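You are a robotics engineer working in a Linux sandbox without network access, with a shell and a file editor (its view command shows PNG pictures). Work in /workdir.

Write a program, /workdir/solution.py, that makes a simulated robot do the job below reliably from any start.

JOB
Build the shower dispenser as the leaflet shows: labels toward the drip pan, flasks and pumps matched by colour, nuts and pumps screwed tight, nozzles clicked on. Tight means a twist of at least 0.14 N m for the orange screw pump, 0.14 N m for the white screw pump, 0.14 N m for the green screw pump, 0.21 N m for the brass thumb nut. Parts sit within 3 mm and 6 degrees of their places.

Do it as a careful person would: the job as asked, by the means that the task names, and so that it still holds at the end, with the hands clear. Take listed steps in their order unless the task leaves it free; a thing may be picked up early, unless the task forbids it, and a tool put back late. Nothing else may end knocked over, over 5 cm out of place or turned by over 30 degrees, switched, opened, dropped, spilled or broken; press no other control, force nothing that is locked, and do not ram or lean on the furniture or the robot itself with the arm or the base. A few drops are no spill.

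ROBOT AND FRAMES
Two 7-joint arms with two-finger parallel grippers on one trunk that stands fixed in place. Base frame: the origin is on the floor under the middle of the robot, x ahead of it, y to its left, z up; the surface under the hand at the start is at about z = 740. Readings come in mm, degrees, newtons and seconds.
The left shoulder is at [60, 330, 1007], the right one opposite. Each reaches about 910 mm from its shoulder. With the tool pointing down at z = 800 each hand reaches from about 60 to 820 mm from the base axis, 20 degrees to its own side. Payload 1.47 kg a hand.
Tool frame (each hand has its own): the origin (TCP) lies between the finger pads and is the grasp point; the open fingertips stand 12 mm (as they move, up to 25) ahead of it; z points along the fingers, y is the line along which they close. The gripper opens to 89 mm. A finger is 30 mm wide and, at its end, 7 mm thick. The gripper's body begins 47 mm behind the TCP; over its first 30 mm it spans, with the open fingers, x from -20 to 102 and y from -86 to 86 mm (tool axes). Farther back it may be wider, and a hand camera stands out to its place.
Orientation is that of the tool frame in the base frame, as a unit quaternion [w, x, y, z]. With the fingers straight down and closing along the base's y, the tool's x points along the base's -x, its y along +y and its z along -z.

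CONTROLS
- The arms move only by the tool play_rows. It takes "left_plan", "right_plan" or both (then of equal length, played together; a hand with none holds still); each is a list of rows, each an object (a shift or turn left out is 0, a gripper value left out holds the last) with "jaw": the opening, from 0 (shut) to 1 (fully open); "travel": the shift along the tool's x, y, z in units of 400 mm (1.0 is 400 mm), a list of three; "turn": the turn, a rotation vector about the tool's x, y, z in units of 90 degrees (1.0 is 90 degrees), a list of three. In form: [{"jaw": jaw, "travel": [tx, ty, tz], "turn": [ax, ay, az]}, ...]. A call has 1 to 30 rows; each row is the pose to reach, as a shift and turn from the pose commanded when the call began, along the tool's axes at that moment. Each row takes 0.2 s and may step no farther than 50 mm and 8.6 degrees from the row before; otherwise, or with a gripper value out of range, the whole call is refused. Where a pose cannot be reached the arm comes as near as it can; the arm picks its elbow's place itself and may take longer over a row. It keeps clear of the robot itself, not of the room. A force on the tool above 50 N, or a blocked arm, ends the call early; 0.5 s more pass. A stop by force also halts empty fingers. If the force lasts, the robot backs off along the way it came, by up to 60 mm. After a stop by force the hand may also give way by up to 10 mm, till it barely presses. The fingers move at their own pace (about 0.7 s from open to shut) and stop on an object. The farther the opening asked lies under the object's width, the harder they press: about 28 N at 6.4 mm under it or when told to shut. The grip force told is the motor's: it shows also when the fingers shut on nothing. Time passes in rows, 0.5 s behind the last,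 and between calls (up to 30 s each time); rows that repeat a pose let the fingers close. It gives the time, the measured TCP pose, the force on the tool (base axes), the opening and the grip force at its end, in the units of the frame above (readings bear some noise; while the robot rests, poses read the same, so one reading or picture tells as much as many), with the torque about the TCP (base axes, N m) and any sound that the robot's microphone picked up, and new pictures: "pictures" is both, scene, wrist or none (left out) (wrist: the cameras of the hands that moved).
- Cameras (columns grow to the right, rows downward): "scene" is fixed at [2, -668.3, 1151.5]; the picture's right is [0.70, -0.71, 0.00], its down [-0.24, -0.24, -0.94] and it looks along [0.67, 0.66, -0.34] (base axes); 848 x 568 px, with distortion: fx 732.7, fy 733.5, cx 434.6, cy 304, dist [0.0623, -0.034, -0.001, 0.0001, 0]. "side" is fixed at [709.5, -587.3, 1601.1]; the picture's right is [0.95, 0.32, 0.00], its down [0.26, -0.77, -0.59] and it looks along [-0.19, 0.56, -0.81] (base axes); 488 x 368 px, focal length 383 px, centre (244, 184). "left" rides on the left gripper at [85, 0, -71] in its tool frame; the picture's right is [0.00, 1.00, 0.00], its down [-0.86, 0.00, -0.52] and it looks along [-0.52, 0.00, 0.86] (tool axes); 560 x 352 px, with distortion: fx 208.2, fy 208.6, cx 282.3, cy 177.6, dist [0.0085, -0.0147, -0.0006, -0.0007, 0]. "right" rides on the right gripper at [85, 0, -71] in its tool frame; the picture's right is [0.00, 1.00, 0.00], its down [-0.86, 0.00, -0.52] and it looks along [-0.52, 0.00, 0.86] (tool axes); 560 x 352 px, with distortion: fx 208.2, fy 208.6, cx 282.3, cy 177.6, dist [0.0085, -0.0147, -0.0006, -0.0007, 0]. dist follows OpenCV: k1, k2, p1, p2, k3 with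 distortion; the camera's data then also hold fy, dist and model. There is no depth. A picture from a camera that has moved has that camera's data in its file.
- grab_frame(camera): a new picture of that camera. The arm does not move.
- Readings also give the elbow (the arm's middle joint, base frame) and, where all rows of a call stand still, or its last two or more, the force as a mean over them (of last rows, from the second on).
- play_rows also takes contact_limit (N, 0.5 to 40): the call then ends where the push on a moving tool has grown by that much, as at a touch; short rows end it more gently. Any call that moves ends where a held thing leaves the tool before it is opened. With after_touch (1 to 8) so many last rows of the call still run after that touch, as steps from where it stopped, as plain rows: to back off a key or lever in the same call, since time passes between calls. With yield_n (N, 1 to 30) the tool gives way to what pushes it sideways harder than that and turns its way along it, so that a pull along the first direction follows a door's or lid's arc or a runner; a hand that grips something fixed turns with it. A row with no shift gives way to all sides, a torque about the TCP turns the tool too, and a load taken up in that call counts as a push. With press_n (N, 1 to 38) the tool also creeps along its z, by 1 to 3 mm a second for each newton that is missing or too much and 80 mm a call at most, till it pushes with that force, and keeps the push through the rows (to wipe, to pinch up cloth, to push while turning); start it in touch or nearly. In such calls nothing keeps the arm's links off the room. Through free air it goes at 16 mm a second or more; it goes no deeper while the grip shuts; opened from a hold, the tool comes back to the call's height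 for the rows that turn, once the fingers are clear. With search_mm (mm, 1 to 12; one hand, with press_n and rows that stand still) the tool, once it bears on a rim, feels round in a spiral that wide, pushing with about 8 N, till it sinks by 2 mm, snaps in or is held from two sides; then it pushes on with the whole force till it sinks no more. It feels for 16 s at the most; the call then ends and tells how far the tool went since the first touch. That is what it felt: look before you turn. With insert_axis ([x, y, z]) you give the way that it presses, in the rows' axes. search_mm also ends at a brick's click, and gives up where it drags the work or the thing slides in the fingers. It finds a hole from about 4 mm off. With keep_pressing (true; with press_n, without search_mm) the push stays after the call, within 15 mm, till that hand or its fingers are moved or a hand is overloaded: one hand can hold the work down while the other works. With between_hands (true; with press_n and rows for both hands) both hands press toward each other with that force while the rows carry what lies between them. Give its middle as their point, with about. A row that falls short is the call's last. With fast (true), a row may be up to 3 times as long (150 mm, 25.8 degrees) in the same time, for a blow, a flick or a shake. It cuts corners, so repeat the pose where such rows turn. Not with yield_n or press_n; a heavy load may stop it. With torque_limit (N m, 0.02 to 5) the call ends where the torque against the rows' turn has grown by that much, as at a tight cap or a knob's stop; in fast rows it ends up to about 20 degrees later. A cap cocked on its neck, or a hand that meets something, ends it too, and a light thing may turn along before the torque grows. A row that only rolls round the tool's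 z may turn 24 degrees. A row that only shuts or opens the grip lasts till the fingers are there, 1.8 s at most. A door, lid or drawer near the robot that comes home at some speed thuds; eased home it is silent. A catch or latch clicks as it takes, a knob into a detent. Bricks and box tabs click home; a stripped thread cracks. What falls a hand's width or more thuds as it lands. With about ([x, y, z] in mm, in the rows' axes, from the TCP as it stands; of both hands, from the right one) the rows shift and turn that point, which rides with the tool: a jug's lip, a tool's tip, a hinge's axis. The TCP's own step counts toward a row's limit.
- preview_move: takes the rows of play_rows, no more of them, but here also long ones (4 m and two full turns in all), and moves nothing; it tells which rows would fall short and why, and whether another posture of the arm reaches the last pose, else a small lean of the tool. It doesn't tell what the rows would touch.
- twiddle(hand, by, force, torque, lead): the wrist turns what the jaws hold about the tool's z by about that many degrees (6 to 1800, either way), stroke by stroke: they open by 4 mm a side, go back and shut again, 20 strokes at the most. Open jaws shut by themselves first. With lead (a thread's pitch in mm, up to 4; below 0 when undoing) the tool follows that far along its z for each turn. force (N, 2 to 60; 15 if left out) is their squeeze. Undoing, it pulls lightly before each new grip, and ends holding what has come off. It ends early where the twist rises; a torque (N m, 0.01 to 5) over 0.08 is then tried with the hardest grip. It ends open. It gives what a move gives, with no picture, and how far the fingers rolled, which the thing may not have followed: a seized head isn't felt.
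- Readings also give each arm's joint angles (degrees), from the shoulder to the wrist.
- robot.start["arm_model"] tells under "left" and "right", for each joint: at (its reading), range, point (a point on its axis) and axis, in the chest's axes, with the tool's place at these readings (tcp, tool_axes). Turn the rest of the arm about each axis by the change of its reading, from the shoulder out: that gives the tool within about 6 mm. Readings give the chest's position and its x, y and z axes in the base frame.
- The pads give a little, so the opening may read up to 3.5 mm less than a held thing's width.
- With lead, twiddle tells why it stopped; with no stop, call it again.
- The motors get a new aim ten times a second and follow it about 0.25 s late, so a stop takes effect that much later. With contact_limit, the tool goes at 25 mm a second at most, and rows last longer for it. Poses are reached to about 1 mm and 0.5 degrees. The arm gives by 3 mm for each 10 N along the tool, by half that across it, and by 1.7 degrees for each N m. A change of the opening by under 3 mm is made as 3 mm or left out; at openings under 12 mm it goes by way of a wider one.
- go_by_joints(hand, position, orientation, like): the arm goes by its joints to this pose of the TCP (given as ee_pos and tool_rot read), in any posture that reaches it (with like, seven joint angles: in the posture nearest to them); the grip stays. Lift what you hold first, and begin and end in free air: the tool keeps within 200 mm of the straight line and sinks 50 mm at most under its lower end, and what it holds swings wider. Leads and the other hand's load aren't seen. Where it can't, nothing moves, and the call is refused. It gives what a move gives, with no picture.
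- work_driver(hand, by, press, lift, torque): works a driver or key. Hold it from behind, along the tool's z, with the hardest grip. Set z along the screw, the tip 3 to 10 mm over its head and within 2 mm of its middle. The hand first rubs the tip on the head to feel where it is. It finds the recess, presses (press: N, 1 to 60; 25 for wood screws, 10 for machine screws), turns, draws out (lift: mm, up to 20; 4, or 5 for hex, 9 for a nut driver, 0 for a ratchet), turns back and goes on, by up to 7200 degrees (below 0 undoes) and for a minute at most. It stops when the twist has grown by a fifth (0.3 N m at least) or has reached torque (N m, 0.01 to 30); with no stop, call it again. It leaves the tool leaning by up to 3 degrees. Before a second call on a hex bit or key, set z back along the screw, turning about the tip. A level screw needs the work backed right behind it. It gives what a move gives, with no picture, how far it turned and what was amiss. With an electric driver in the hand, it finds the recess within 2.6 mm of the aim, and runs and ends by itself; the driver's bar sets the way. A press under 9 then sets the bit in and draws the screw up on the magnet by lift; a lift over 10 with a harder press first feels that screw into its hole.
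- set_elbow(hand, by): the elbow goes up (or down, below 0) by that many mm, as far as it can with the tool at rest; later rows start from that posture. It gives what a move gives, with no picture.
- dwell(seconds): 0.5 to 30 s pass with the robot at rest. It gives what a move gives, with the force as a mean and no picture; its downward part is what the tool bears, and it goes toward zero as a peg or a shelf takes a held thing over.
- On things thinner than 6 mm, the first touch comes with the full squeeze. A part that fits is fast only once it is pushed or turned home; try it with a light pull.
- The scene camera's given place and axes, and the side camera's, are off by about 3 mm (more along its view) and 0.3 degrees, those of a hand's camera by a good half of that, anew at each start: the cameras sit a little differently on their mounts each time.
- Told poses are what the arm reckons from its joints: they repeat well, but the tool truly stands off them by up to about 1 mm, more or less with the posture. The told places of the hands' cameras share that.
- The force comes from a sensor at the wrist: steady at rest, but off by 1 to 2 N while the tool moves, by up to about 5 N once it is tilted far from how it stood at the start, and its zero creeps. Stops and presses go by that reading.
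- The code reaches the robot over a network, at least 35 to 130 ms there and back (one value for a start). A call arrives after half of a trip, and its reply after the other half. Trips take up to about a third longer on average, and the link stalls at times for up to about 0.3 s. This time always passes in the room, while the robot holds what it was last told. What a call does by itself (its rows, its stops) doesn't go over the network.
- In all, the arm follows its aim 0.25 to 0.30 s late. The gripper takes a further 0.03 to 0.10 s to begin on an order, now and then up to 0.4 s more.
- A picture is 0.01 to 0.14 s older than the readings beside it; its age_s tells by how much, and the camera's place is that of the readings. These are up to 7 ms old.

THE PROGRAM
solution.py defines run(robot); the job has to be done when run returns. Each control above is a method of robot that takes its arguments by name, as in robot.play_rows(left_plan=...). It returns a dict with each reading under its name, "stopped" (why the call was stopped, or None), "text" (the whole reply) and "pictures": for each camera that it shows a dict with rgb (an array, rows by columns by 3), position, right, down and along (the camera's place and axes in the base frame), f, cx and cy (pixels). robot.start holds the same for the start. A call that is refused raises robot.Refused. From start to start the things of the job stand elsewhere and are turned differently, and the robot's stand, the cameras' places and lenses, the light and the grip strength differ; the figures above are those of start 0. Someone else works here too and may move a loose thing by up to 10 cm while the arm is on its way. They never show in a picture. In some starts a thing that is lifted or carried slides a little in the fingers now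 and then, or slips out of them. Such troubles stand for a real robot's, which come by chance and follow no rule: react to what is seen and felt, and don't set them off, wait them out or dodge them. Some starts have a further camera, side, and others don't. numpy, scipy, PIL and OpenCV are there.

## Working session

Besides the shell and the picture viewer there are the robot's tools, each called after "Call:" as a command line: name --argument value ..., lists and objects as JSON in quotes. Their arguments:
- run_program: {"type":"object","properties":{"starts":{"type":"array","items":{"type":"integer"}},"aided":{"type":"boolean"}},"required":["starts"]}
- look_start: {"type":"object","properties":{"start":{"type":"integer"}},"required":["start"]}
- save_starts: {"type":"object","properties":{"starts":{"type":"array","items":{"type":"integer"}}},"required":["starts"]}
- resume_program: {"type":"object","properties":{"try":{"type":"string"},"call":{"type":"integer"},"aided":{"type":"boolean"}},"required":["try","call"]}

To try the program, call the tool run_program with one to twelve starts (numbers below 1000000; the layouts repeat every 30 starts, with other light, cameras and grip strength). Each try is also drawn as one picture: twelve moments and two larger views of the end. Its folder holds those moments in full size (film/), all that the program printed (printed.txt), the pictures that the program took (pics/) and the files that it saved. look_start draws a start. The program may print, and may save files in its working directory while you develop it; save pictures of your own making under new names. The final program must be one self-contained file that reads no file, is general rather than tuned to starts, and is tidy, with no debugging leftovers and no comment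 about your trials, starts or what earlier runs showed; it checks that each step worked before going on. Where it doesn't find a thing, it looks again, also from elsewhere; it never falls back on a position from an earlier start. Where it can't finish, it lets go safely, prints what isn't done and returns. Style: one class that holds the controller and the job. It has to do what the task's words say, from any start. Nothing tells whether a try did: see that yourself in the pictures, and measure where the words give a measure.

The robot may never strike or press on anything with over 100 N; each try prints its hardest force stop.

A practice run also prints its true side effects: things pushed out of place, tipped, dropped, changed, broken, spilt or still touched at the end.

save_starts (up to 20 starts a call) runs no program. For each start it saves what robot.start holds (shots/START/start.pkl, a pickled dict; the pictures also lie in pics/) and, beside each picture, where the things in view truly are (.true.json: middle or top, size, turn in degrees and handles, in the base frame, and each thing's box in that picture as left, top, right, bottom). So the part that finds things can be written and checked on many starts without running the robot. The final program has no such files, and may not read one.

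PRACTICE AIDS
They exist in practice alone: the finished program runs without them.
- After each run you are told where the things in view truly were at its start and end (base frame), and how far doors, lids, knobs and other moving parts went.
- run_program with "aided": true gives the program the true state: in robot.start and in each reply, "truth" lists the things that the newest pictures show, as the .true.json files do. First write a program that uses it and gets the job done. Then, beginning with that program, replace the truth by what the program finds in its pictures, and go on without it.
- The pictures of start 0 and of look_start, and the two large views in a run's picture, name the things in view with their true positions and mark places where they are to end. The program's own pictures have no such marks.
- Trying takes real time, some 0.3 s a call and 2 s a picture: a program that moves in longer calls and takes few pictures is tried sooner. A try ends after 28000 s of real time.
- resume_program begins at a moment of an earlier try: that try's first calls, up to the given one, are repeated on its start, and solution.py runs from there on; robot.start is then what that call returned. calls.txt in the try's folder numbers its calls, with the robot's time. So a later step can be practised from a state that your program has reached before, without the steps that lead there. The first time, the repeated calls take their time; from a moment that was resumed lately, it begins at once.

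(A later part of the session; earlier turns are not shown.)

```bash
cd /workdir && ls -la . dev
```

```text
.:
total 40
drwxr-xr-x  8 agent agent 4096 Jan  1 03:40 .
drwxr-xr-x 22 root  root  4096 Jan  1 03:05 ..
drwxr-xr-x  2 agent agent 4096 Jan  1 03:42 dev
drwxr-xr-x  2 agent agent 4096 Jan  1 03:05 pics
drwxr-xr-x 16 agent agent 4096 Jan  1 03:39 runs
drwxr-xr-x 32 agent agent 4096 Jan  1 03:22 shots
-rw-r--r--  1 agent agent 2871 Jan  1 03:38 solution.py
drwxr-xr-x  3 agent agent 4096 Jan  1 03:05 start0
drwxr-xr-x  2 agent agent 4096 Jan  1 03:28 v

dev:
total 88
drwxr-xr-x 2 agent agent  4096 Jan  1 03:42 .
drwxr-xr-x 8 agent agent  4096 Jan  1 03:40 ..
-rw-r--r-- 1 agent agent  7453 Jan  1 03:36 geo.py
-rw-r--r-- 1 agent agent  3512 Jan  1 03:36 geofit.py
-rw-r--r-- 1 agent agent  1565 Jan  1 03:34 io_.py
-rw-r--r-- 1 agent agent   559 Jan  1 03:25 lay.py
-rw-r--r-- 1 agent agent   687 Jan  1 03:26 mont.py
-rw-r--r-- 1 agent agent  1378 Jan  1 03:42 off.py
-rw-r--r-- 1 agent agent   687 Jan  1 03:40 q.py
-rw-r--r-- 1 agent agent  1430 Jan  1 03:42 tsurvey.py
-rw-r--r-- 1 agent agent 17483 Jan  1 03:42 vis.py
-rw-r--r-- 1 agent agent  8008 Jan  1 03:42 vis2.py
-rw-r--r-- 1 agent agent  1413 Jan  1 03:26 x1.py
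-rw-r--r-- 1 agent agent  3566 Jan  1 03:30 x2.py
-rw-r--r-- 1 agent agent   630 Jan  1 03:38 x3.py
-rw-r--r-- 1 agent agent  2241 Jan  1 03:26 xlib.py
```

```bash
cd /workdir && cat dev/vis.py
```

```text
"""Builds the shower dispenser in the order of its leaflet.

The parts are found with the hand cameras: first by colour, then exactly by laying the edges
of their known shapes onto the pictures. Each part is looked at again before it is gripped,
in the hand, and in its place. Lengths are in mm, angles in degrees, poses are 4 x 4 matrices.
"""
import itertools
from types import SimpleNamespace as Record

import cv2
import numpy as np
from scipy import ndimage
from scipy.spatial.transform import Rotation

# ---------------------------------------------------------------------------------- poses

UP = np.array([0.0, 0.0, 1.0])


def pose(x=0.0, y=0.0, z=0.0, yaw=0.0):
    return twist([x, y, z, 0, 0, yaw])


def twist(step):
    """The pose made of a shift and a rotation vector."""
    result = np.eye(4)
    result[:3, :3] = Rotation.from_rotvec(step[3:], degrees=True).as_matrix()
    result[:3, 3] = step[:3]
    return result


def step_of(frame):
    return np.r_[frame[:3, 3], Rotation.from_matrix(frame[:3, :3]).as_rotvec(degrees=True)]


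def inverse(frame):
    return np.linalg.inv(frame)


def carry(frame, points):
    return np.asarray(points, float) @ frame[:3, :3].T + frame[:3, 3]


def unit(vectors):
    return vectors / (np.linalg.norm(vectors, axis=-1, keepdims=True) + 1e-12)


def wrap(angle, period=360):
    return (angle + period / 2) % period - period / 2


def yaw_of(frame):
    return np.degrees(np.arctan2(frame[1, 0], frame[0, 0]))


def tilt_of(frame):
    return np.degrees(np.arccos(np.clip(frame[2, 2], -1, 1)))


# --------------------------------------------------------------------------------- shapes
# A shape is a list of upright blocks and rods in the part's frame, whose origin is the middle
# of its foot. On the built dispenser x points from the drip pan to the flasks. Colours are
# given as ratios to the colour of the table.

COLOURS = {
    "black": (0.27, 0.29, 0.33), "steel": (1.1, 1.2, 1.42), "white": (1.05, 1.13, 1.27),
    "blue": (0.3, 0.5, 1.0), "orange": (1.0, 0.58, 0.25), "green": (0.33, 0.66, 0.5),
    "brass": (1.0, 0.82, 0.25), "wood": (0.85, 0.68, 0.55), "hole": (0.16, 0.16, 0.16),
}
ROUND, MIDDLE, HALF, COLOUR, BEVEL = 0, slice(1, 4), slice(4, 7), slice(7, 10), 10
PLATE, FLASK_X, FLASK_PITCH, PAN_X, POST_Y = 12.0, 28.0, 68.0, -34.1, 122.0
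SHOULDER, NECK_TOP, SLEEVE_TOP, POST_TOP, TUBE = 105.3, 127.0, 106.0, 138.0, 71.5


def block(x, y, low, high, depth, width, colour, bevel=0.0):
    return [(0, x, y, (low + high) / 2, depth / 2, width / 2, (high - low) / 2,
             *np.log(COLOURS[colour]), bevel)]


def rod(x, y, low, high, diameter, colour, bevel=0.0):
    return [(1, *block(x, y, low, high, diameter, diameter, colour, bevel)[0][1:])]


def spots(x, ys, height, diameter, colour="hole"):
    return sum((rod(x, y, height, height + 0.05, diameter, colour) for y in ys), [])


def walls(x, y, high, depth, width, wall):
    return sum((block(x + side * (depth + wall) / 2, y, PLATE, high, wall, width + 2 * wall, "black")
                + block(x, y + side * (width + wall) / 2, PLATE, high, depth, wall, "black")
                for side in (-1, 1)), [])


def shape_of(kind, colour):
    pockets, posts = (-FLASK_PITCH, 0, FLASK_PITCH), (-POST_Y, POST_Y)
    return np.array({
        "base": block(-0.8, 0, 0, PLATE, 125, 280, "steel", 1) + walls(PAN_X, 0, 17, 44, 172, 2.6)
        + sum((walls(FLASK_X, y, 25.4, 46, 46, 3.4) for y in pockets), [])
        + sum((rod(FLASK_X, y, PLATE, POST_TOP, 8.2, "steel") for y in posts), []),
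        "pan": block(0, 0, 0, 20, 42, 170, "blue", 2),
        "grid": block(0, 0, 12.7, 14.7, 33, 161, "steel") + block(0, 0, 0, 12.7, 28, 150, "steel")
        + block(0, 0, 14.7, 30, 5.5, 26, "steel") + spots(0, (-68, -48, -28, 28, 48, 68), 14.7, 9.2),
        "flask": block(0, 0, 0, SHOULDER, 44, 44, colour, 4.5)
        + rod(0, 0, SHOULDER, NECK_TOP, 23.4, colour) + spots(0, [0], NECK_TOP, 17.4),
        "sleeve": rod(0, 0, 0, SLEEVE_TOP, 22, "black"),
        "yoke": block(0, 0, 0, 6, 38, 272, "steel") + spots(0, pockets, 6, 26) + spots(0, posts, 6, 8.8),
        "nut": rod(0, 0, 0, 20, 28, "brass", 1),
        "pump": rod(0, 0, 0, 18, 32.3, colour, 2.5) + rod(0, 0, 18, 24.5, 14.6, "black")
        + rod(0, 0, 24.5, 34.5, 8, "white") + rod(0, 0, -TUBE, 0, 5, "white"),
        "nozzle": rod(0, 0, 0, 18, 22.2, "black") + block(-25, 0, 11.5, 17, 30, 7.4, "black", 1),
        "rack": block(0, 0, 0, 4, 60, 190, "wood") + block(0, 0, 73, 81.3, 44, 190, "wood")
        + block(0, 89, 4, 73, 44, 12, "wood") + block(0, -89, 4, 73, 44, 12, "wood"),
    }[kind], float)


def new_part(kind, colour, place):
    return Record(kind=kind, colour=colour, shape=shape_of(kind, colour), pose=place)


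def fingertip(opening):
    """How far the fingertips stand ahead of the TCP: the fingers swing on 55 mm links."""
    return np.sqrt(55 ** 2 - (opening / 2 - 9) ** 2) - 30.0


def gripper_shape(opening):
    """The two pads first, then the rest of the fingers, the body and the camera."""
    tip, pad = fingertip(opening), opening / 2
    fingers = [(0, pad + 3.5, tip - 39, tip - 0.3, 30, 7, "black", 0.3),
               (0, pad + 9.5, tip - 39, tip - 7, 17, 7, "black"),
               (0, pad + 11, tip - 52, tip - 39, 31, 16, "black"),
               (0, pad / 2 + 26, -95, tip - 47, 32, pad + 32, "black")]
    solids = [block(x, side * y, *rest) for x, y, *rest in fingers for side in (-1, 1)]
    solids += [block(0, 0, -160, -71, 76, 104, "steel"), block(70, 0, -115, -72, 66, 36, "black")]
    return np.array(sum(solids, []))


# ------------------------------------------------------------------------------- pictures

MOUNT = np.array([[0, -0.8556, -0.5176, 85], [1, 0, 0, 0], [0, -0.5176, 0.8556, -71], [0, 0, 0, 1]])
TONES = np.array([[0.2, 0.2, 0.2], [0.7, 0, -0.7], [-0.41, 0.82, -0.41]])
SAMPLE = 0.25  # pixels between the samples across an edge


def project(view, points):
    """Pixels of points given in the camera's frame."""
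    lens = view.lens
    k1, k2, p1, p2, k3 = lens.get("dist", np.zeros(5))
    x, y = (np.clip(points[..., i] / np.maximum(points[..., 2], 1), -1.8, 1.8) for i in (0, 1))
    r = x * x + y * y
    scale = 1 + r * (k1 + r * (k2 + r * k3))
    u = lens["f"] * (x * scale + 2 * p1 * x * y + p2 * (r + 2 * x * x)) + lens["cx"]
    v = lens.get("fy", lens["f"]) * (y * scale + p1 * (r + 2 * y * y) + 2 * p2 * x * y) + lens["cy"]
    return np.stack([u, v], -1) - 0.5


def in_picture(view, points, border=3):
    pixels = project(view, points)
    size = np.array(view.image.shape[1::-1])
    return (points[..., 2] > 25) & ((pixels > border) & (pixels < size - 1 - border)).all(-1)


def pick_pixels(image, pixels, smooth=cv2.INTER_LINEAR):
    return cv2.remap(image, pixels.astype(np.float32), None, smooth, borderMode=cv2.BORDER_REPLICATE)


def cast(things, eye, rays):
    """Depth, colour and (thing, solid) number of what rays from the eye meet first."""
    depth, colour = np.full(len(rays), 1e9), np.zeros((len(rays), 3))
    owner = np.full((len(rays), 2), -1)
    for number, thing in enumerate(things):
        shape, local = thing.shape, inverse(thing.pose)
        start, half = carry(local, eye) - shape[:, MIDDLE], shape[:, HALF]
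        way = rays @ local[:3, :3].T + 1e-9
        along = -way @ start.T
        near = np.flatnonzero(((start ** 2).sum(1) - along ** 2 < (half ** 2).sum(1)).any(1))
        if not len(near):
            continue
        way = way[near, None]
        walls_at = np.sort([(-half - start) / way, (half - start) / way], axis=0)
        a, b = (way[..., :2] ** 2).sum(-1), (way[..., :2] * start[:, :2]).sum(-1)
        root = np.sqrt(np.maximum(b * b - a * ((start[:, :2] ** 2).sum(-1) - half[:, 0] ** 2), 0))
        is_rod = shape[:, ROUND] > 0
        enter = np.maximum(walls_at[0, ..., 2], np.where(is_rod, (-b - root) / a, walls_at[0, ..., :2].max(-1)))
        leave = np.minimum(walls_at[1, ..., 2], np.where(is_rod, (-b + root) / a, walls_at[1, ..., :2].min(-1)))
        hits = np.where((enter < leave) & (enter > 0), enter, np.inf)
        first = hits.min(1) < depth[near]
        solid, near = hits.argmin(1)[first], near[first]
        depth[near], colour[near] = hits.min(1)[first], shape[solid, COLOUR]
        owner[near, 0], owner[near, 1] = number, solid
    return depth, colour, owner


def edge_points(shape, eye, spacing):
    """Solid number, place (in half sizes) and direction of points along a shape's edges."""
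    found = []
    for number, solid in enumerate(shape):
        half, lines = solid[HALF], []
        if solid[ROUND]:
            angle = np.linspace(0, 2 * np.pi, max(12, int(2 * np.pi * half[0] / spacing)), endpoint=False)
            cos, sin, zero = np.cos(angle), np.sin(angle), 0 * angle
            for level in (-1, 1) if half[2] > 0.5 else (1,):
                found.append(np.c_[zero + number, cos, sin, zero + level, -sin, cos, zero])
            x, y = eye[:2] - solid[1:3]
            if np.hypot(x, y) > 1.05 * half[0]:
                rims = np.arctan2(y, x) + np.array([-1, 1]) * np.arccos(half[0] / np.hypot(x, y))
                lines = [(2, (np.cos(rim), np.sin(rim), 0)) for rim in rims]
        else:
            lines = [(axis, np.insert(corner, axis, 0))
                     for axis in range(3) for corner in itertools.product((-1, 1), repeat=2)]
        for axis, middle in lines:
            count = int(2 * (half[axis] - solid[BEVEL]) / spacing)
            line = np.tile(np.r_[number, middle, np.eye(3)[axis]], (count, 1))
            line[:, 1 + axis] = ((2 * np.arange(count) + 1 - count) * spacing / 2) / half[axis]
            found.append(line)
    found = np.vstack(found)
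    return found[:, 0].astype(int), found[:, 1:4], found[:, 4:]


def trace(view, part, others, span):
    """Looks for the part's visible edges within span pixels of where its pose puts them.

    For each edge point it gives the strength of the edges found across it, where the strongest
    lies, and by how many pixels the point moves for a shift or turn of the part.
    """
    camera = view.tool @ view.mount
    local = inverse(camera) @ part.pose
    eye = inverse(local)[:3, 3]
    spacing = np.clip(np.linalg.norm(eye - part.shape[0, MIDDLE]) / 80, 1.2, 5)
    number, place, tangent = edge_points(part.shape, eye, spacing)
    solid = part.shape[number]
    point = solid[:, MIDDLE] + place * solid[:, HALF]
    outward, ray = place * (1 - abs(tangent)), unit(point - eye)
    outward[solid[:, ROUND] > 0] = place[solid[:, ROUND] > 0]
    normal = np.cross(ray, tangent)
    keep = in_picture(view, carry(local, point)) & (np.linalg.norm(normal, axis=1) > 0.25)
    normal = unit(normal) * np.sign((normal * outward).sum(1, keepdims=True) + 1e-9)

    # An edge counts where the model shows one clear change of colour, away from the fingers.
    things = [part] + [other for other in others if other is not part]
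    if part.kind != "gripper":
        things.append(Record(shape=gripper_shape(view.opening), pose=view.tool))
    rays = unit(ray + np.array([-0.001, 0.001, -0.011, 0.011])[:, None, None] * normal)
    depth, colour, owner = (found.reshape(4, len(ray), -1) for found in
                            cast(things, camera[:3, 3], rays.reshape(-1, 3) @ part.pose[:3, :3].T))
    change = (colour[1] - colour[0]) @ TONES.T
    keep &= (owner[0, :, 0] == 0) & (owner[0, :, 1] == number) & (depth[1, :, 0] > depth[0, :, 0] - 4)
    keep &= (np.linalg.norm(change, axis=1) > 0.05) & (abs(colour[:2] - colour[2:]).sum((0, 2)) < 0.01)
    keep &= number < 2 if part.kind == "gripper" else (owner[3, :, 0] != len(things) - 1)
    if not keep.any():
        return None
    bevel = solid[:, [BEVEL]] * ((solid[:, [ROUND]] == 0) | (tangent[:, 2:] == 0))
    point += bevel * (normal - outward) * ((normal * outward).min(1, keepdims=True) > -0.05)
    point, tangent, normal, change = point[keep], tangent[keep], normal[keep], change[keep]

    pixel = project(view, carry(local, point))
    moves = np.stack([project(view, carry(local, point + 0.1 * axis)) - pixel for axis in np.eye(3)], -1) * 10
    across = unit(np.einsum("nij,nj->ni", moves, tangent)[:, ::-1] * [-1, 1])
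    slope = np.einsum("ni,nij->nj", across, moves)
    side = np.sign((slope * normal).sum(1, keepdims=True))
    across, slope = across * side, slope * side

    offsets = np.arange(-span - 1, span + 1.01, SAMPLE)
    profile = pick_pixels(view.image, pixel[:, None] + offsets[:, None] * across[:, None], cv2.INTER_CUBIC)
    tones = np.log(profile.clip(0) + 8) @ TONES.T
    rise = np.linalg.norm(profile[:, 8:] - profile[:, :-8], axis=-1)
    likeness = (unit(tones[:, 8:] - tones[:, :-8]) * unit(change)[:, None]).sum(-1).clip(0)
    before, here, after = rise[:, :-2], rise[:, 1:-1], rise[:, 2:]
    strength = (here * likeness[:, 1:-1]) * ((here > before) & (here >= after))
    offset = offsets[5:-5] + SAMPLE * (0.5 * (before - after) / np.minimum(before - 2 * here + after, -1e-6))
    best = np.arange(len(point)), (strength * (1 - 0.5 * (offsets[5:-5] / span) ** 2)).argmax(1)
    strength = strength ** 2 / (strength ** 2 + 14 ** 2)
    return Record(strength=strength, offset=offset[best].clip(-span, span), weight=strength[best],
                  lever=np.c_[slope, np.radians(np.cross(point, slope))], pixel=pixel)


def sweep(strength, lever):
    """The step, within two units of each freedom, that brings the most edge points onto edges."""
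    chance = np.random.default_rng(0)
    best, rows = np.zeros(lever.shape[1]), np.arange(len(lever))
    for size, blur in ((2.0, 1.6), (0.7, 1.0), (0.25, 0.6)):
        gain = ndimage.gaussian_filter1d(strength, blur / SAMPLE, axis=1, mode="constant") * blur / SAMPLE * 2.5
        gain = np.pad(gain.clip(0, 1), ((0, 0), (1, 1)))
        steps = best + size * chance.uniform(-1, 1, (1500, len(best))) * (np.arange(1500) > 0)[:, None]
        column = np.rint(steps @ lever.T / SAMPLE + (gain.shape[1] - 1) / 2).astype(int)
        score = gain[rows, column.clip(0, gain.shape[1] - 1)].mean(1) - 0.003 * (steps ** 2).sum(1)
        best = steps[score.argmax()]
    return best


def settle(lever, offset, weight, taken, slack):
    """A robust least squares step; the steps taken so far are pulled gently back to zero."""
    step = np.zeros(len(taken))
    for _ in range(8):
        trust = weight / (1 + ((offset - lever @ step) / slack) ** 2) ** 2
        step = np.linalg.solve(lever.T @ (lever * trust[:, None]) + np.eye(len(taken)),
                               lever.T @ (trust * offset) - taken)
    return step


def gather(traces, name):
    return np.concatenate([getattr(found, name) for found in traces])


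def fit(part, views, others, freedoms):
    """Moves the part's pose onto its edges in the views and tells how well it fits, 0 to 1.

    Each row of freedoms is a shift and turn in the part's frame, as large as is likely.
    """
    freedoms = np.atleast_2d(freedoms).astype(float)
    freedoms = freedoms[abs(freedoms).sum(1) > 0]
    start, taken, span = part.pose, np.zeros(len(freedoms)), 2
    for stage in ("size", "sweep", 3, 2, 1.5):
        traces = [found for view in views if (found := trace(view, part, others, span))]
        if sum(len(found.offset) for found in traces) < 12:
            part.pose = start
            return 0.0
        lever, offset, weight = gather(traces, "lever") @ freedoms.T, gather(traces, "offset"), gather(traces, "weight")
        if stage == "size":
            span = int(np.clip(2 * np.percentile(np.linalg.norm(lever, axis=1), 80) + 2, 3, 30))
            continue
        if stage == "sweep":
            thin = slice(None, None, 1 + len(lever) // 500)
            step, span = sweep(gather(traces, "strength")[thin], lever[thin]), 3
        else:
            step, span = settle(lever, offset, weight, taken, stage / 2), 2
        taken += step
        part.pose = start @ twist(taken @ freedoms)
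    return float(np.mean(weight * (abs(offset - lever @ step) < 0.9)))


def calibrate(views, base, others):
    """Where one hand's camera truly sits, from its views of the base and of its own fingers."""
    loose, base_loose = np.diag([3, 3, 3, 0.25, 0.25, 0.25]), np.diag([3, 3, 1.5, 0.05, 0.05, 1])
    taken, start, to_camera = np.zeros(12), base.pose, pose(*MOUNT[:3, 3])
    for span, with_base in ((12, False), (6, False), (3, False), (5, True), (3, True), (2, True), (1.5, True)):
        rows = []
        for view in views:
            hand = Record(kind="gripper", shape=gripper_shape(view.opening), pose=view.tool)
            for part, share in ((hand, 0.3), (base, 1.0))[:1 + with_base]:
                if found := trace(view, part, others, span):
                    frame = inverse(part.pose) @ view.tool @ to_camera
                    slope = found.lever[:, :3]
                    turn = found.lever[:, 3:] - np.radians(np.cross(frame[:3, 3], slope))
                    lever = np.c_[-np.c_[slope @ frame[:3, :3], turn @ frame[:3, :3]] @ loose,
                                  found.lever @ base_loose * (part is base)]
                    rows.append(Record(lever=lever, offset=found.offset, weight=share * found.weight))
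        taken += settle(gather(rows, "lever"), gather(rows, "offset"), gather(rows, "weight"), taken, span / 2)
        base.pose = start @ twist(taken[6:] @ base_loose)
        mount = to_camera @ twist(taken[:6] @ loose) @ inverse(to_camera) @ MOUNT
        for view in views:
            view.mount = mount
    return mount
```

```bash
cd /workdir && cat dev/vis2.py dev/off.py dev/tsurvey.py dev/xlib.py dev/x3.py
```

```text
# ------------------------------------------------------------------------ search by colour

TABLE_Z, CELL = 740.0, 2.5
AREA = np.stack(np.meshgrid(np.arange(320, 890, CELL), np.arange(-600, 600, CELL), indexing="ij"), -1)
# Per kind: the heights at which its outline is looked for, and the period of its symmetry.
OUTLINES = {
    "base": ([15], 360), "pan": ([16], 180), "grid": ([14], 180), "yoke": ([5], 180),
    "flask": ([15, 60, 100], 90), "sleeve": ([10, 50, 100], 0), "nut": ([12], 0),
    "pump": ([12], 0), "nozzle": ([14], 360),
}


def colour_masks(view):
    """Which pixels show which colour, and under None which are not hidden by the hand."""
    if view.masks is None:
        camera = view.tool @ view.mount
        floor = carry(inverse(camera), np.c_[AREA[30:190:4, ::4].reshape(-1, 2), np.full(40 * 120, TABLE_Z)])
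        floor = floor[in_picture(view, floor)]
        logs = np.log(view.image.clip(0) + 4)
        table = pick_pixels(logs, project(view, floor)[None])[0]
        table = table[table.mean(1) > np.percentile(table.mean(1), 30)]
        red, green, blue = np.moveaxis(logs, -1, 0)
        light = logs.mean(-1) - np.median(table.mean(1))
        u = red - green - np.median(table[:, 0] - table[:, 1])
        v = green - blue - np.median(table[:, 1] - table[:, 2])
        pale = (light > -0.6) & (-0.2 < u) & (-0.3 < v) & (u + v < -0.085)
        free = np.ones(light.shape, np.uint8)
        free[-22:] = 0
        corners = np.array(list(itertools.product((-1, 1), repeat=3)))
        for solid in gripper_shape(view.opening)[:8]:
            outline = project(view, carry(inverse(view.mount), solid[MIDDLE] + corners * (solid[HALF] + 2)))
            cv2.fillConvexPoly(free, cv2.convexHull(outline.astype(np.int32)), 0)
        masks = {"black": (light < -0.65) & (abs(u) < 0.25) & (abs(v) < 0.35), "steel": pale, "white": pale,
                 "orange": (u > 0.33) & (v > 0.25), "brass": (0 < u) & (u < 0.33) & (v > 0.45),
                 "green": (u < -0.3) & (v > -0.08), "blue": (u < -0.2) & (v < -0.25), None: free}
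        view.masks = {name: (mask * free).astype(np.float32) for name, mask in masks.items()}
    return view.masks


def colour_layer(views, colour, height):
    """For each cell of a level plane, the share of the views that show the colour there."""
    total, votes = 0.0, 1e-6
    for view in views:
        if height not in view.layers:
            points = carry(inverse(view.tool @ view.mount), np.dstack([AREA, np.full(AREA.shape[:2], height)]))
            pixels = project(view, points).astype(np.float32)
            weight = in_picture(view, points) * (300 / np.linalg.norm(points, axis=-1).clip(200)) ** 3
            view.layers[height] = pixels, weight.astype(np.float32)
        pixels, weight = view.layers[height]
        masks = colour_masks(view)
        total = total + weight * pick_pixels(masks[colour], pixels)
        votes = votes + weight * pick_pixels(masks[None], pixels)
    return (total / (votes + 0.05)).astype(np.float32)


def distance_to(shape, points):
    """Distance of points in a shape's frame from its surface, below zero inside."""
    away = abs(points[..., None, :] - shape[:, MIDDLE])
    out = away - shape[:, HALF]
    radial = np.hypot(away[..., 0], away[..., 1]) - shape[:, 4]
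    out[..., :2] = np.where(shape[:, [ROUND]] > 0, np.stack([radial, 0 * radial - 1e3], -1), out[..., :2])
    return (np.linalg.norm(out.clip(0), axis=-1) + out.max(-1).clip(None, 0)).min(-1)


def likely_places(part, views, foot, taken, count):
    """Upright poses at which the part's colour has the part's outline, the best first."""
    heights, period = OUTLINES[part.kind]
    solids = part.shape[(part.shape[:, COLOUR] == np.log(COLOURS[part.colour])).all(1)].copy()
    size = int(np.linalg.norm(abs(solids[:, 1:3]) + solids[:, 4:6], axis=1).max() / CELL) + 5
    cells = np.stack(np.meshgrid(*[np.arange(-size, size + 1) * CELL] * 2, [0], indexing="ij"), -1)[:, :, 0]
    layer = np.mean([colour_layer(views, part.colour, TABLE_Z + foot + height) for height in heights], 0)
    solids = solids[abs(solids[:, 3] - heights[0]) <= solids[:, 6]]
    solids[:, 6] = 1e3
    yaws = np.arange(-period / 2, period / 2, 5 if size > 30 else 15) if period else np.zeros(1)
    scores = []
    for yaw in yaws:
        gap = distance_to(solids, carry(pose(yaw=-yaw), cells))
        inside, around = gap < 0.5, (gap > 3) & (gap < 11)
        scores.append(cv2.filter2D(layer, -1, (inside / inside.sum() - around / around.sum()).astype(np.float32)))
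    score, turn = np.max(scores, 0), yaws[np.argmax(scores, 0)]
    for other in taken:
        points = carry(inverse(other.pose), np.dstack([AREA, np.full(score.shape, TABLE_Z)]))
        low, high = (other.shape[0, MIDDLE] + side * (other.shape[0, HALF] + 6) for side in (-1, 1))
        score[((points > low) & (points < high))[..., :2].all(-1)] = 0
    places = []
    while len(places) < count and score.max() > 0.12:
        cell = np.unravel_index(score.argmax(), score.shape)
        places.append((float(score[cell]), pose(*AREA[cell], TABLE_Z + foot, turn[cell])))
        score[np.linalg.norm(AREA - AREA[cell], axis=-1) < 22 + size * CELL / 4] = 0
    return places


def on_table(part, shift=4.0):
    """The freedoms of a part that stands upright."""
    length = np.linalg.norm(abs(part.shape[:, 1:3]) + part.shape[:, 4:6], axis=1).max()
    return np.diag([shift, shift, 0, 0, 0, min(12, 70 * shift / length) if OUTLINES[part.kind][1] else 0])


def views_of(part, views, count):
    """The views that show the part from nearest."""
    def distance(view):
        middle = carry(inverse(view.tool @ view.mount) @ part.pose, part.shape[0, MIDDLE])
        if not in_picture(view, middle, 12):
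            return 1e9
        free = pick_pixels(colour_masks(view)[None], project(view, middle)[None, None]).item()
        return np.linalg.norm(middle) + 300 * (1 - free)
    return [view for view in sorted(views, key=distance)[:count] if distance(view) < 1e9]


def search(part, views, others, foot=0.0):
    """Looks for the part all over the table; gives it the best pose and tells how well that fits."""
    places, best = likely_places(part, views, foot, others, 3), (0.0, 0.0, part.pose)
    for score, part.pose in places:
        if score > 0.5 * places[0][0]:
            quality = fit(part, views_of(part, views, 4), others, on_table(part))
            best = max(best, (quality * score, quality, part.pose), key=lambda found: found[0])
    part.pose = best[2]
    return best[1]


def label_marks(flask, views, others):
    """For each side of the flask, how much print the views show on it (nan where none sees it)."""
    across, height = np.meshgrid(np.arange(-13, 13.1, 1.0), np.arange(30, 90.1, 1.0))
    marks = []
    for side in range(4):
        face, found = flask.pose @ pose(yaw=90 * side), []
        points = carry(face, np.dstack([0 * across - 22, across, height]))
        for view in views:
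            camera = view.tool @ view.mount
            rays = points - camera[:3, 3]
            local = carry(inverse(camera), points)
            sharpness = unit(rays[30, 13]) @ face[:3, 0] / np.linalg.norm(rays[30, 13])
            if sharpness > 1 / 900 and in_picture(view, local).all():
                hand = Record(shape=gripper_shape(view.opening), pose=view.tool)
                things = [flask, hand] + [other for other in others if other is not flask]
                seen = cast(things, camera[:3, 3], unit(rays.reshape(-1, 3)))[2][:, 0].reshape(height.shape) == 0
                rows = ndimage.binary_erosion(seen[:, 4:-4].all(1), iterations=3, border_value=1)
                if rows.mean() > 0.6:
                    shade = np.log(pick_pixels(view.image, project(view, local))[:, 7:-7].mean((1, 2)) + 4)
                    found.append((sharpness, np.std((shade - ndimage.gaussian_filter1d(shade, 5, mode="nearest"))[rows])))
        marks.append(max(found)[1] if found else np.nan)
    return np.array(marks)
import pickle,json,glob,time,sys
exec(open('dev/vis.py').read()+open('dev/vis2.py').read())
from io_ import stack
np.set_printoptions(suppress=True,linewidth=200,precision=2)
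def mkview(r,h,mount=MOUNT):
    p=r['pictures'][h];tool=np.eye(4);tool[:3,:3]=Rotation.from_matrix(np.array([p['right'],p['down'],p['along']]).T@MOUNT[:3,:3].T).as_matrix();tool[:3,3]=r[h+'_ee_pos']
    return Record(image=cv2.GaussianBlur(p['rgb'].astype('f4'),(0,0),.6),lens=p,tool=tool,mount=mount,opening=r[h+'_grip_width'],hand=h,masks=None,layers={})
def truth(s):
    al={}
    for f in glob.glob(f'shots/{s%30}/pics/*.true.json'):
        for t in json.load(open(f))['things']: al[(t['name'],tuple(t['centre']))]=t
    out=[]
    for t in al.values():
        k=[k for k in OUTLINES if k in t['name']][-1] if 'yoke' not in t['name'] else 'yoke'
        x,y,z=t['centre'];a=t['yaw']+90
        if k=='nozzle': x+=14.5*np.cos(np.radians(a));y+=14.5*np.sin(np.radians(a))
        out.append((k,x,y,a))
    return out
def draw(view,parts,sc=2):
    im=cv2.resize(view.image.clip(0,255).astype('u1'),None,fx=sc,fy=sc,interpolation=cv2.INTER_CUBIC)
    for p in parts:
        t=trace(view,p,parts,2)
        if t:
            for u,o,w in zip(t.pixel,t.offset,t.weight): cv2.circle(im,tuple(np.round(u*sc+(sc-1)/2).astype(int)),1,(0,255,255) if abs(o)<.9 and w>.3 else (255,0,255),-1)
    return im
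exec(open('dev/off.py').read())
for d in sorted(glob.glob('runs/005_start*')):
    s=int(d.split('start')[1])
    if len(sys.argv)>1 and str(s) not in sys.argv[1:]: continue
    t0=time.time();V=[mkview(r,h) for n,k,r in pickle.load(open(d+'/log.pkl','rb')) for h in r['pictures']]
    base=new_part('base','black',np.eye(4));q=search(base,V,[]);o=f'{s}: '
    for h in('left','right'):
        m=calibrate([v for v in V if v.hand==h],base,[]);o+=f'{step_of(pose(*-MOUNT[:3,3])@m@inverse(MOUNT)@pose(*MOUNT[:3,3]))} {np.r_[base.pose[:3,3],yaw_of(base.pose)]} '
    for v in V: v.layers={};v.masks=None
    print(o);P=[base];o=f'   base {q:.2f} '
    for k,c,foot in[('flask','orange',0),('flask','green',0),('sleeve','black',0),('sleeve','black',0),('pan','blue',0),('yoke','steel',16),('grid','steel',0),('flask','white',0),('nut','brass',0),('nut','brass',0),('pump','orange',81.3),('pump','green',81.3),('pump','white',81.3)]+[('nozzle','black',0)]*3:
        p=new_part(k,c,np.eye(4));q=search(p,V,P,foot);P.append(p)
        e=min([(np.hypot(x-p.pose[0,3],y-p.pose[1,3]),a) for kk,x,y,a in truth(s) if kk==k]);per=OUTLINES[k][1]
        o+=f"{k[:3]} {q:.2f}/{e[0]:.1f}"+(f"/{wrap(yaw_of(p.pose)-e[1],per):.0f} " if per else ' ')
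    print(o,f't={time.time()-t0:.0f}');print('   ',[np.round(100*label_marks(p,V,P),1).tolist() for p in P if p.kind=='flask'])
    pickle.dump((P,[v.mount for v in V]),open(d+'/parts.pkl','wb'))
import numpy as np, time, pickle, json
from scipy.spatial.transform import Rotation as Rot
R0=np.diag([-1.,1.,-1.])
def Rz(a): return Rot.from_euler('z',a,degrees=True).as_matrix()
def Ry(a): return Rot.from_euler('y',a,degrees=True).as_matrix()
def Rx(a): return Rot.from_euler('x',a,degrees=True).as_matrix()
def down(yaw=0,pitch=0): return Rz(yaw)@Ry(pitch)@R0
class X:
    def __init__(s,robot):
        s.r=robot; s.last=robot.start; s.log=[]
    def pose(s,h):
        q=s.last[h+'_tool_rot']
        return np.array(s.last[h+'_ee_pos'],float),Rot.from_quat([q[1],q[2],q[3],q[0]]).as_matrix()
    def call(s,name,**k):
        t=time.time()
        r=getattr(s.r,name)(**k)
        if 'left_ee_pos' in r: s.last=r
        s.log.append((name,k,{a:b for a,b in r.items()}))
        return r
    def show(s,h,tag=''):
        r=s.last;p,R=s.pose(h)
        e=Rot.from_matrix(R@R0.T).as_euler('ZYX',degrees=True)
        print(tag,h,'t',r['clock'],p,np.round(e,2),'F',r[h+'_wrist_force'],'T',r[h+'_ft_torque'],'w',r[h+'_grip_width'],r[h+'_grasp_force'],'J',r[h+'_joint angles'],'STOP' if r['stopped'] else '',r['stopped'] or '')
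    def extra(s):
        for l in s.last['text'].split('\n'):
            if not l.startswith(('left_','right_','chest','clock')): print('   |',l[:600])
    def move(s,h,p,R=None,jaw=None,step=40,astep=8,hold=0,**k):
        p0,Ra=s.pose(h)
        if R is None: R=Ra
        d=Ra.T@(np.array(p,float)-p0); w=Rot.from_matrix(Ra.T@R).as_rotvec(degrees=True)
        n=int(max(1,np.ceil(np.linalg.norm(d)/step),np.ceil(np.linalg.norm(w)/astep)))
        if n+hold>30:
            s.move(h,(p0+np.array(p))/2,Ra@Rot.from_rotvec(w/2,degrees=True).as_matrix(),jaw,step,astep)
            return s.move(h,p,R,jaw,step,astep,hold,**k)
        rows=[dict(travel=list(map(float,d*min(i,n)/n/400)),turn=list(map(float,w*min(i,n)/n/90))) for i in range(1,n+1+hold)]
        if jaw is not None:
            for r in rows: r['jaw']=jaw
        return s.call('play_rows',**{h+'_plan':rows},**k)
    def jaw(s,h,j,n=1):
        return s.call('play_rows',**{h+'_plan':[dict(jaw=j)]*n})
    def grab(s,c):
        return s.call('grab_frame',camera=c)
    def save(s,name='log.pkl'):
        pickle.dump(s.log,open(name,'wb'))
def run(robot):
    x=X(robot)
    def look(h,p,R,**k):
        x.move(h,p,R,hold=2,pictures='wrist',**k)
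        if x.last['stopped'] or 'reach' in x.last['text']: x.show(h);x.extra()
    x.move('right',[400,-420,1030],down(-10))
    for h,s in(('left',1),('right',-1)):
        look(h,[470,s*290,1000],down(s*15))
        look(h,[620,s*290,1000],down(s*15))
        look(h,[590,s*280,980],down(s*90))
        look(h,[570,s*40,950],down(s*90))
        look(h,[540,s*20,940],down(s*180))
        x.move(h,[560,s*10,940],down(s*90))
        look(h,[580,s*10,940],down(0))
        x.move(h,[400,s*420,1030],down(s*30))
    x.save()
```

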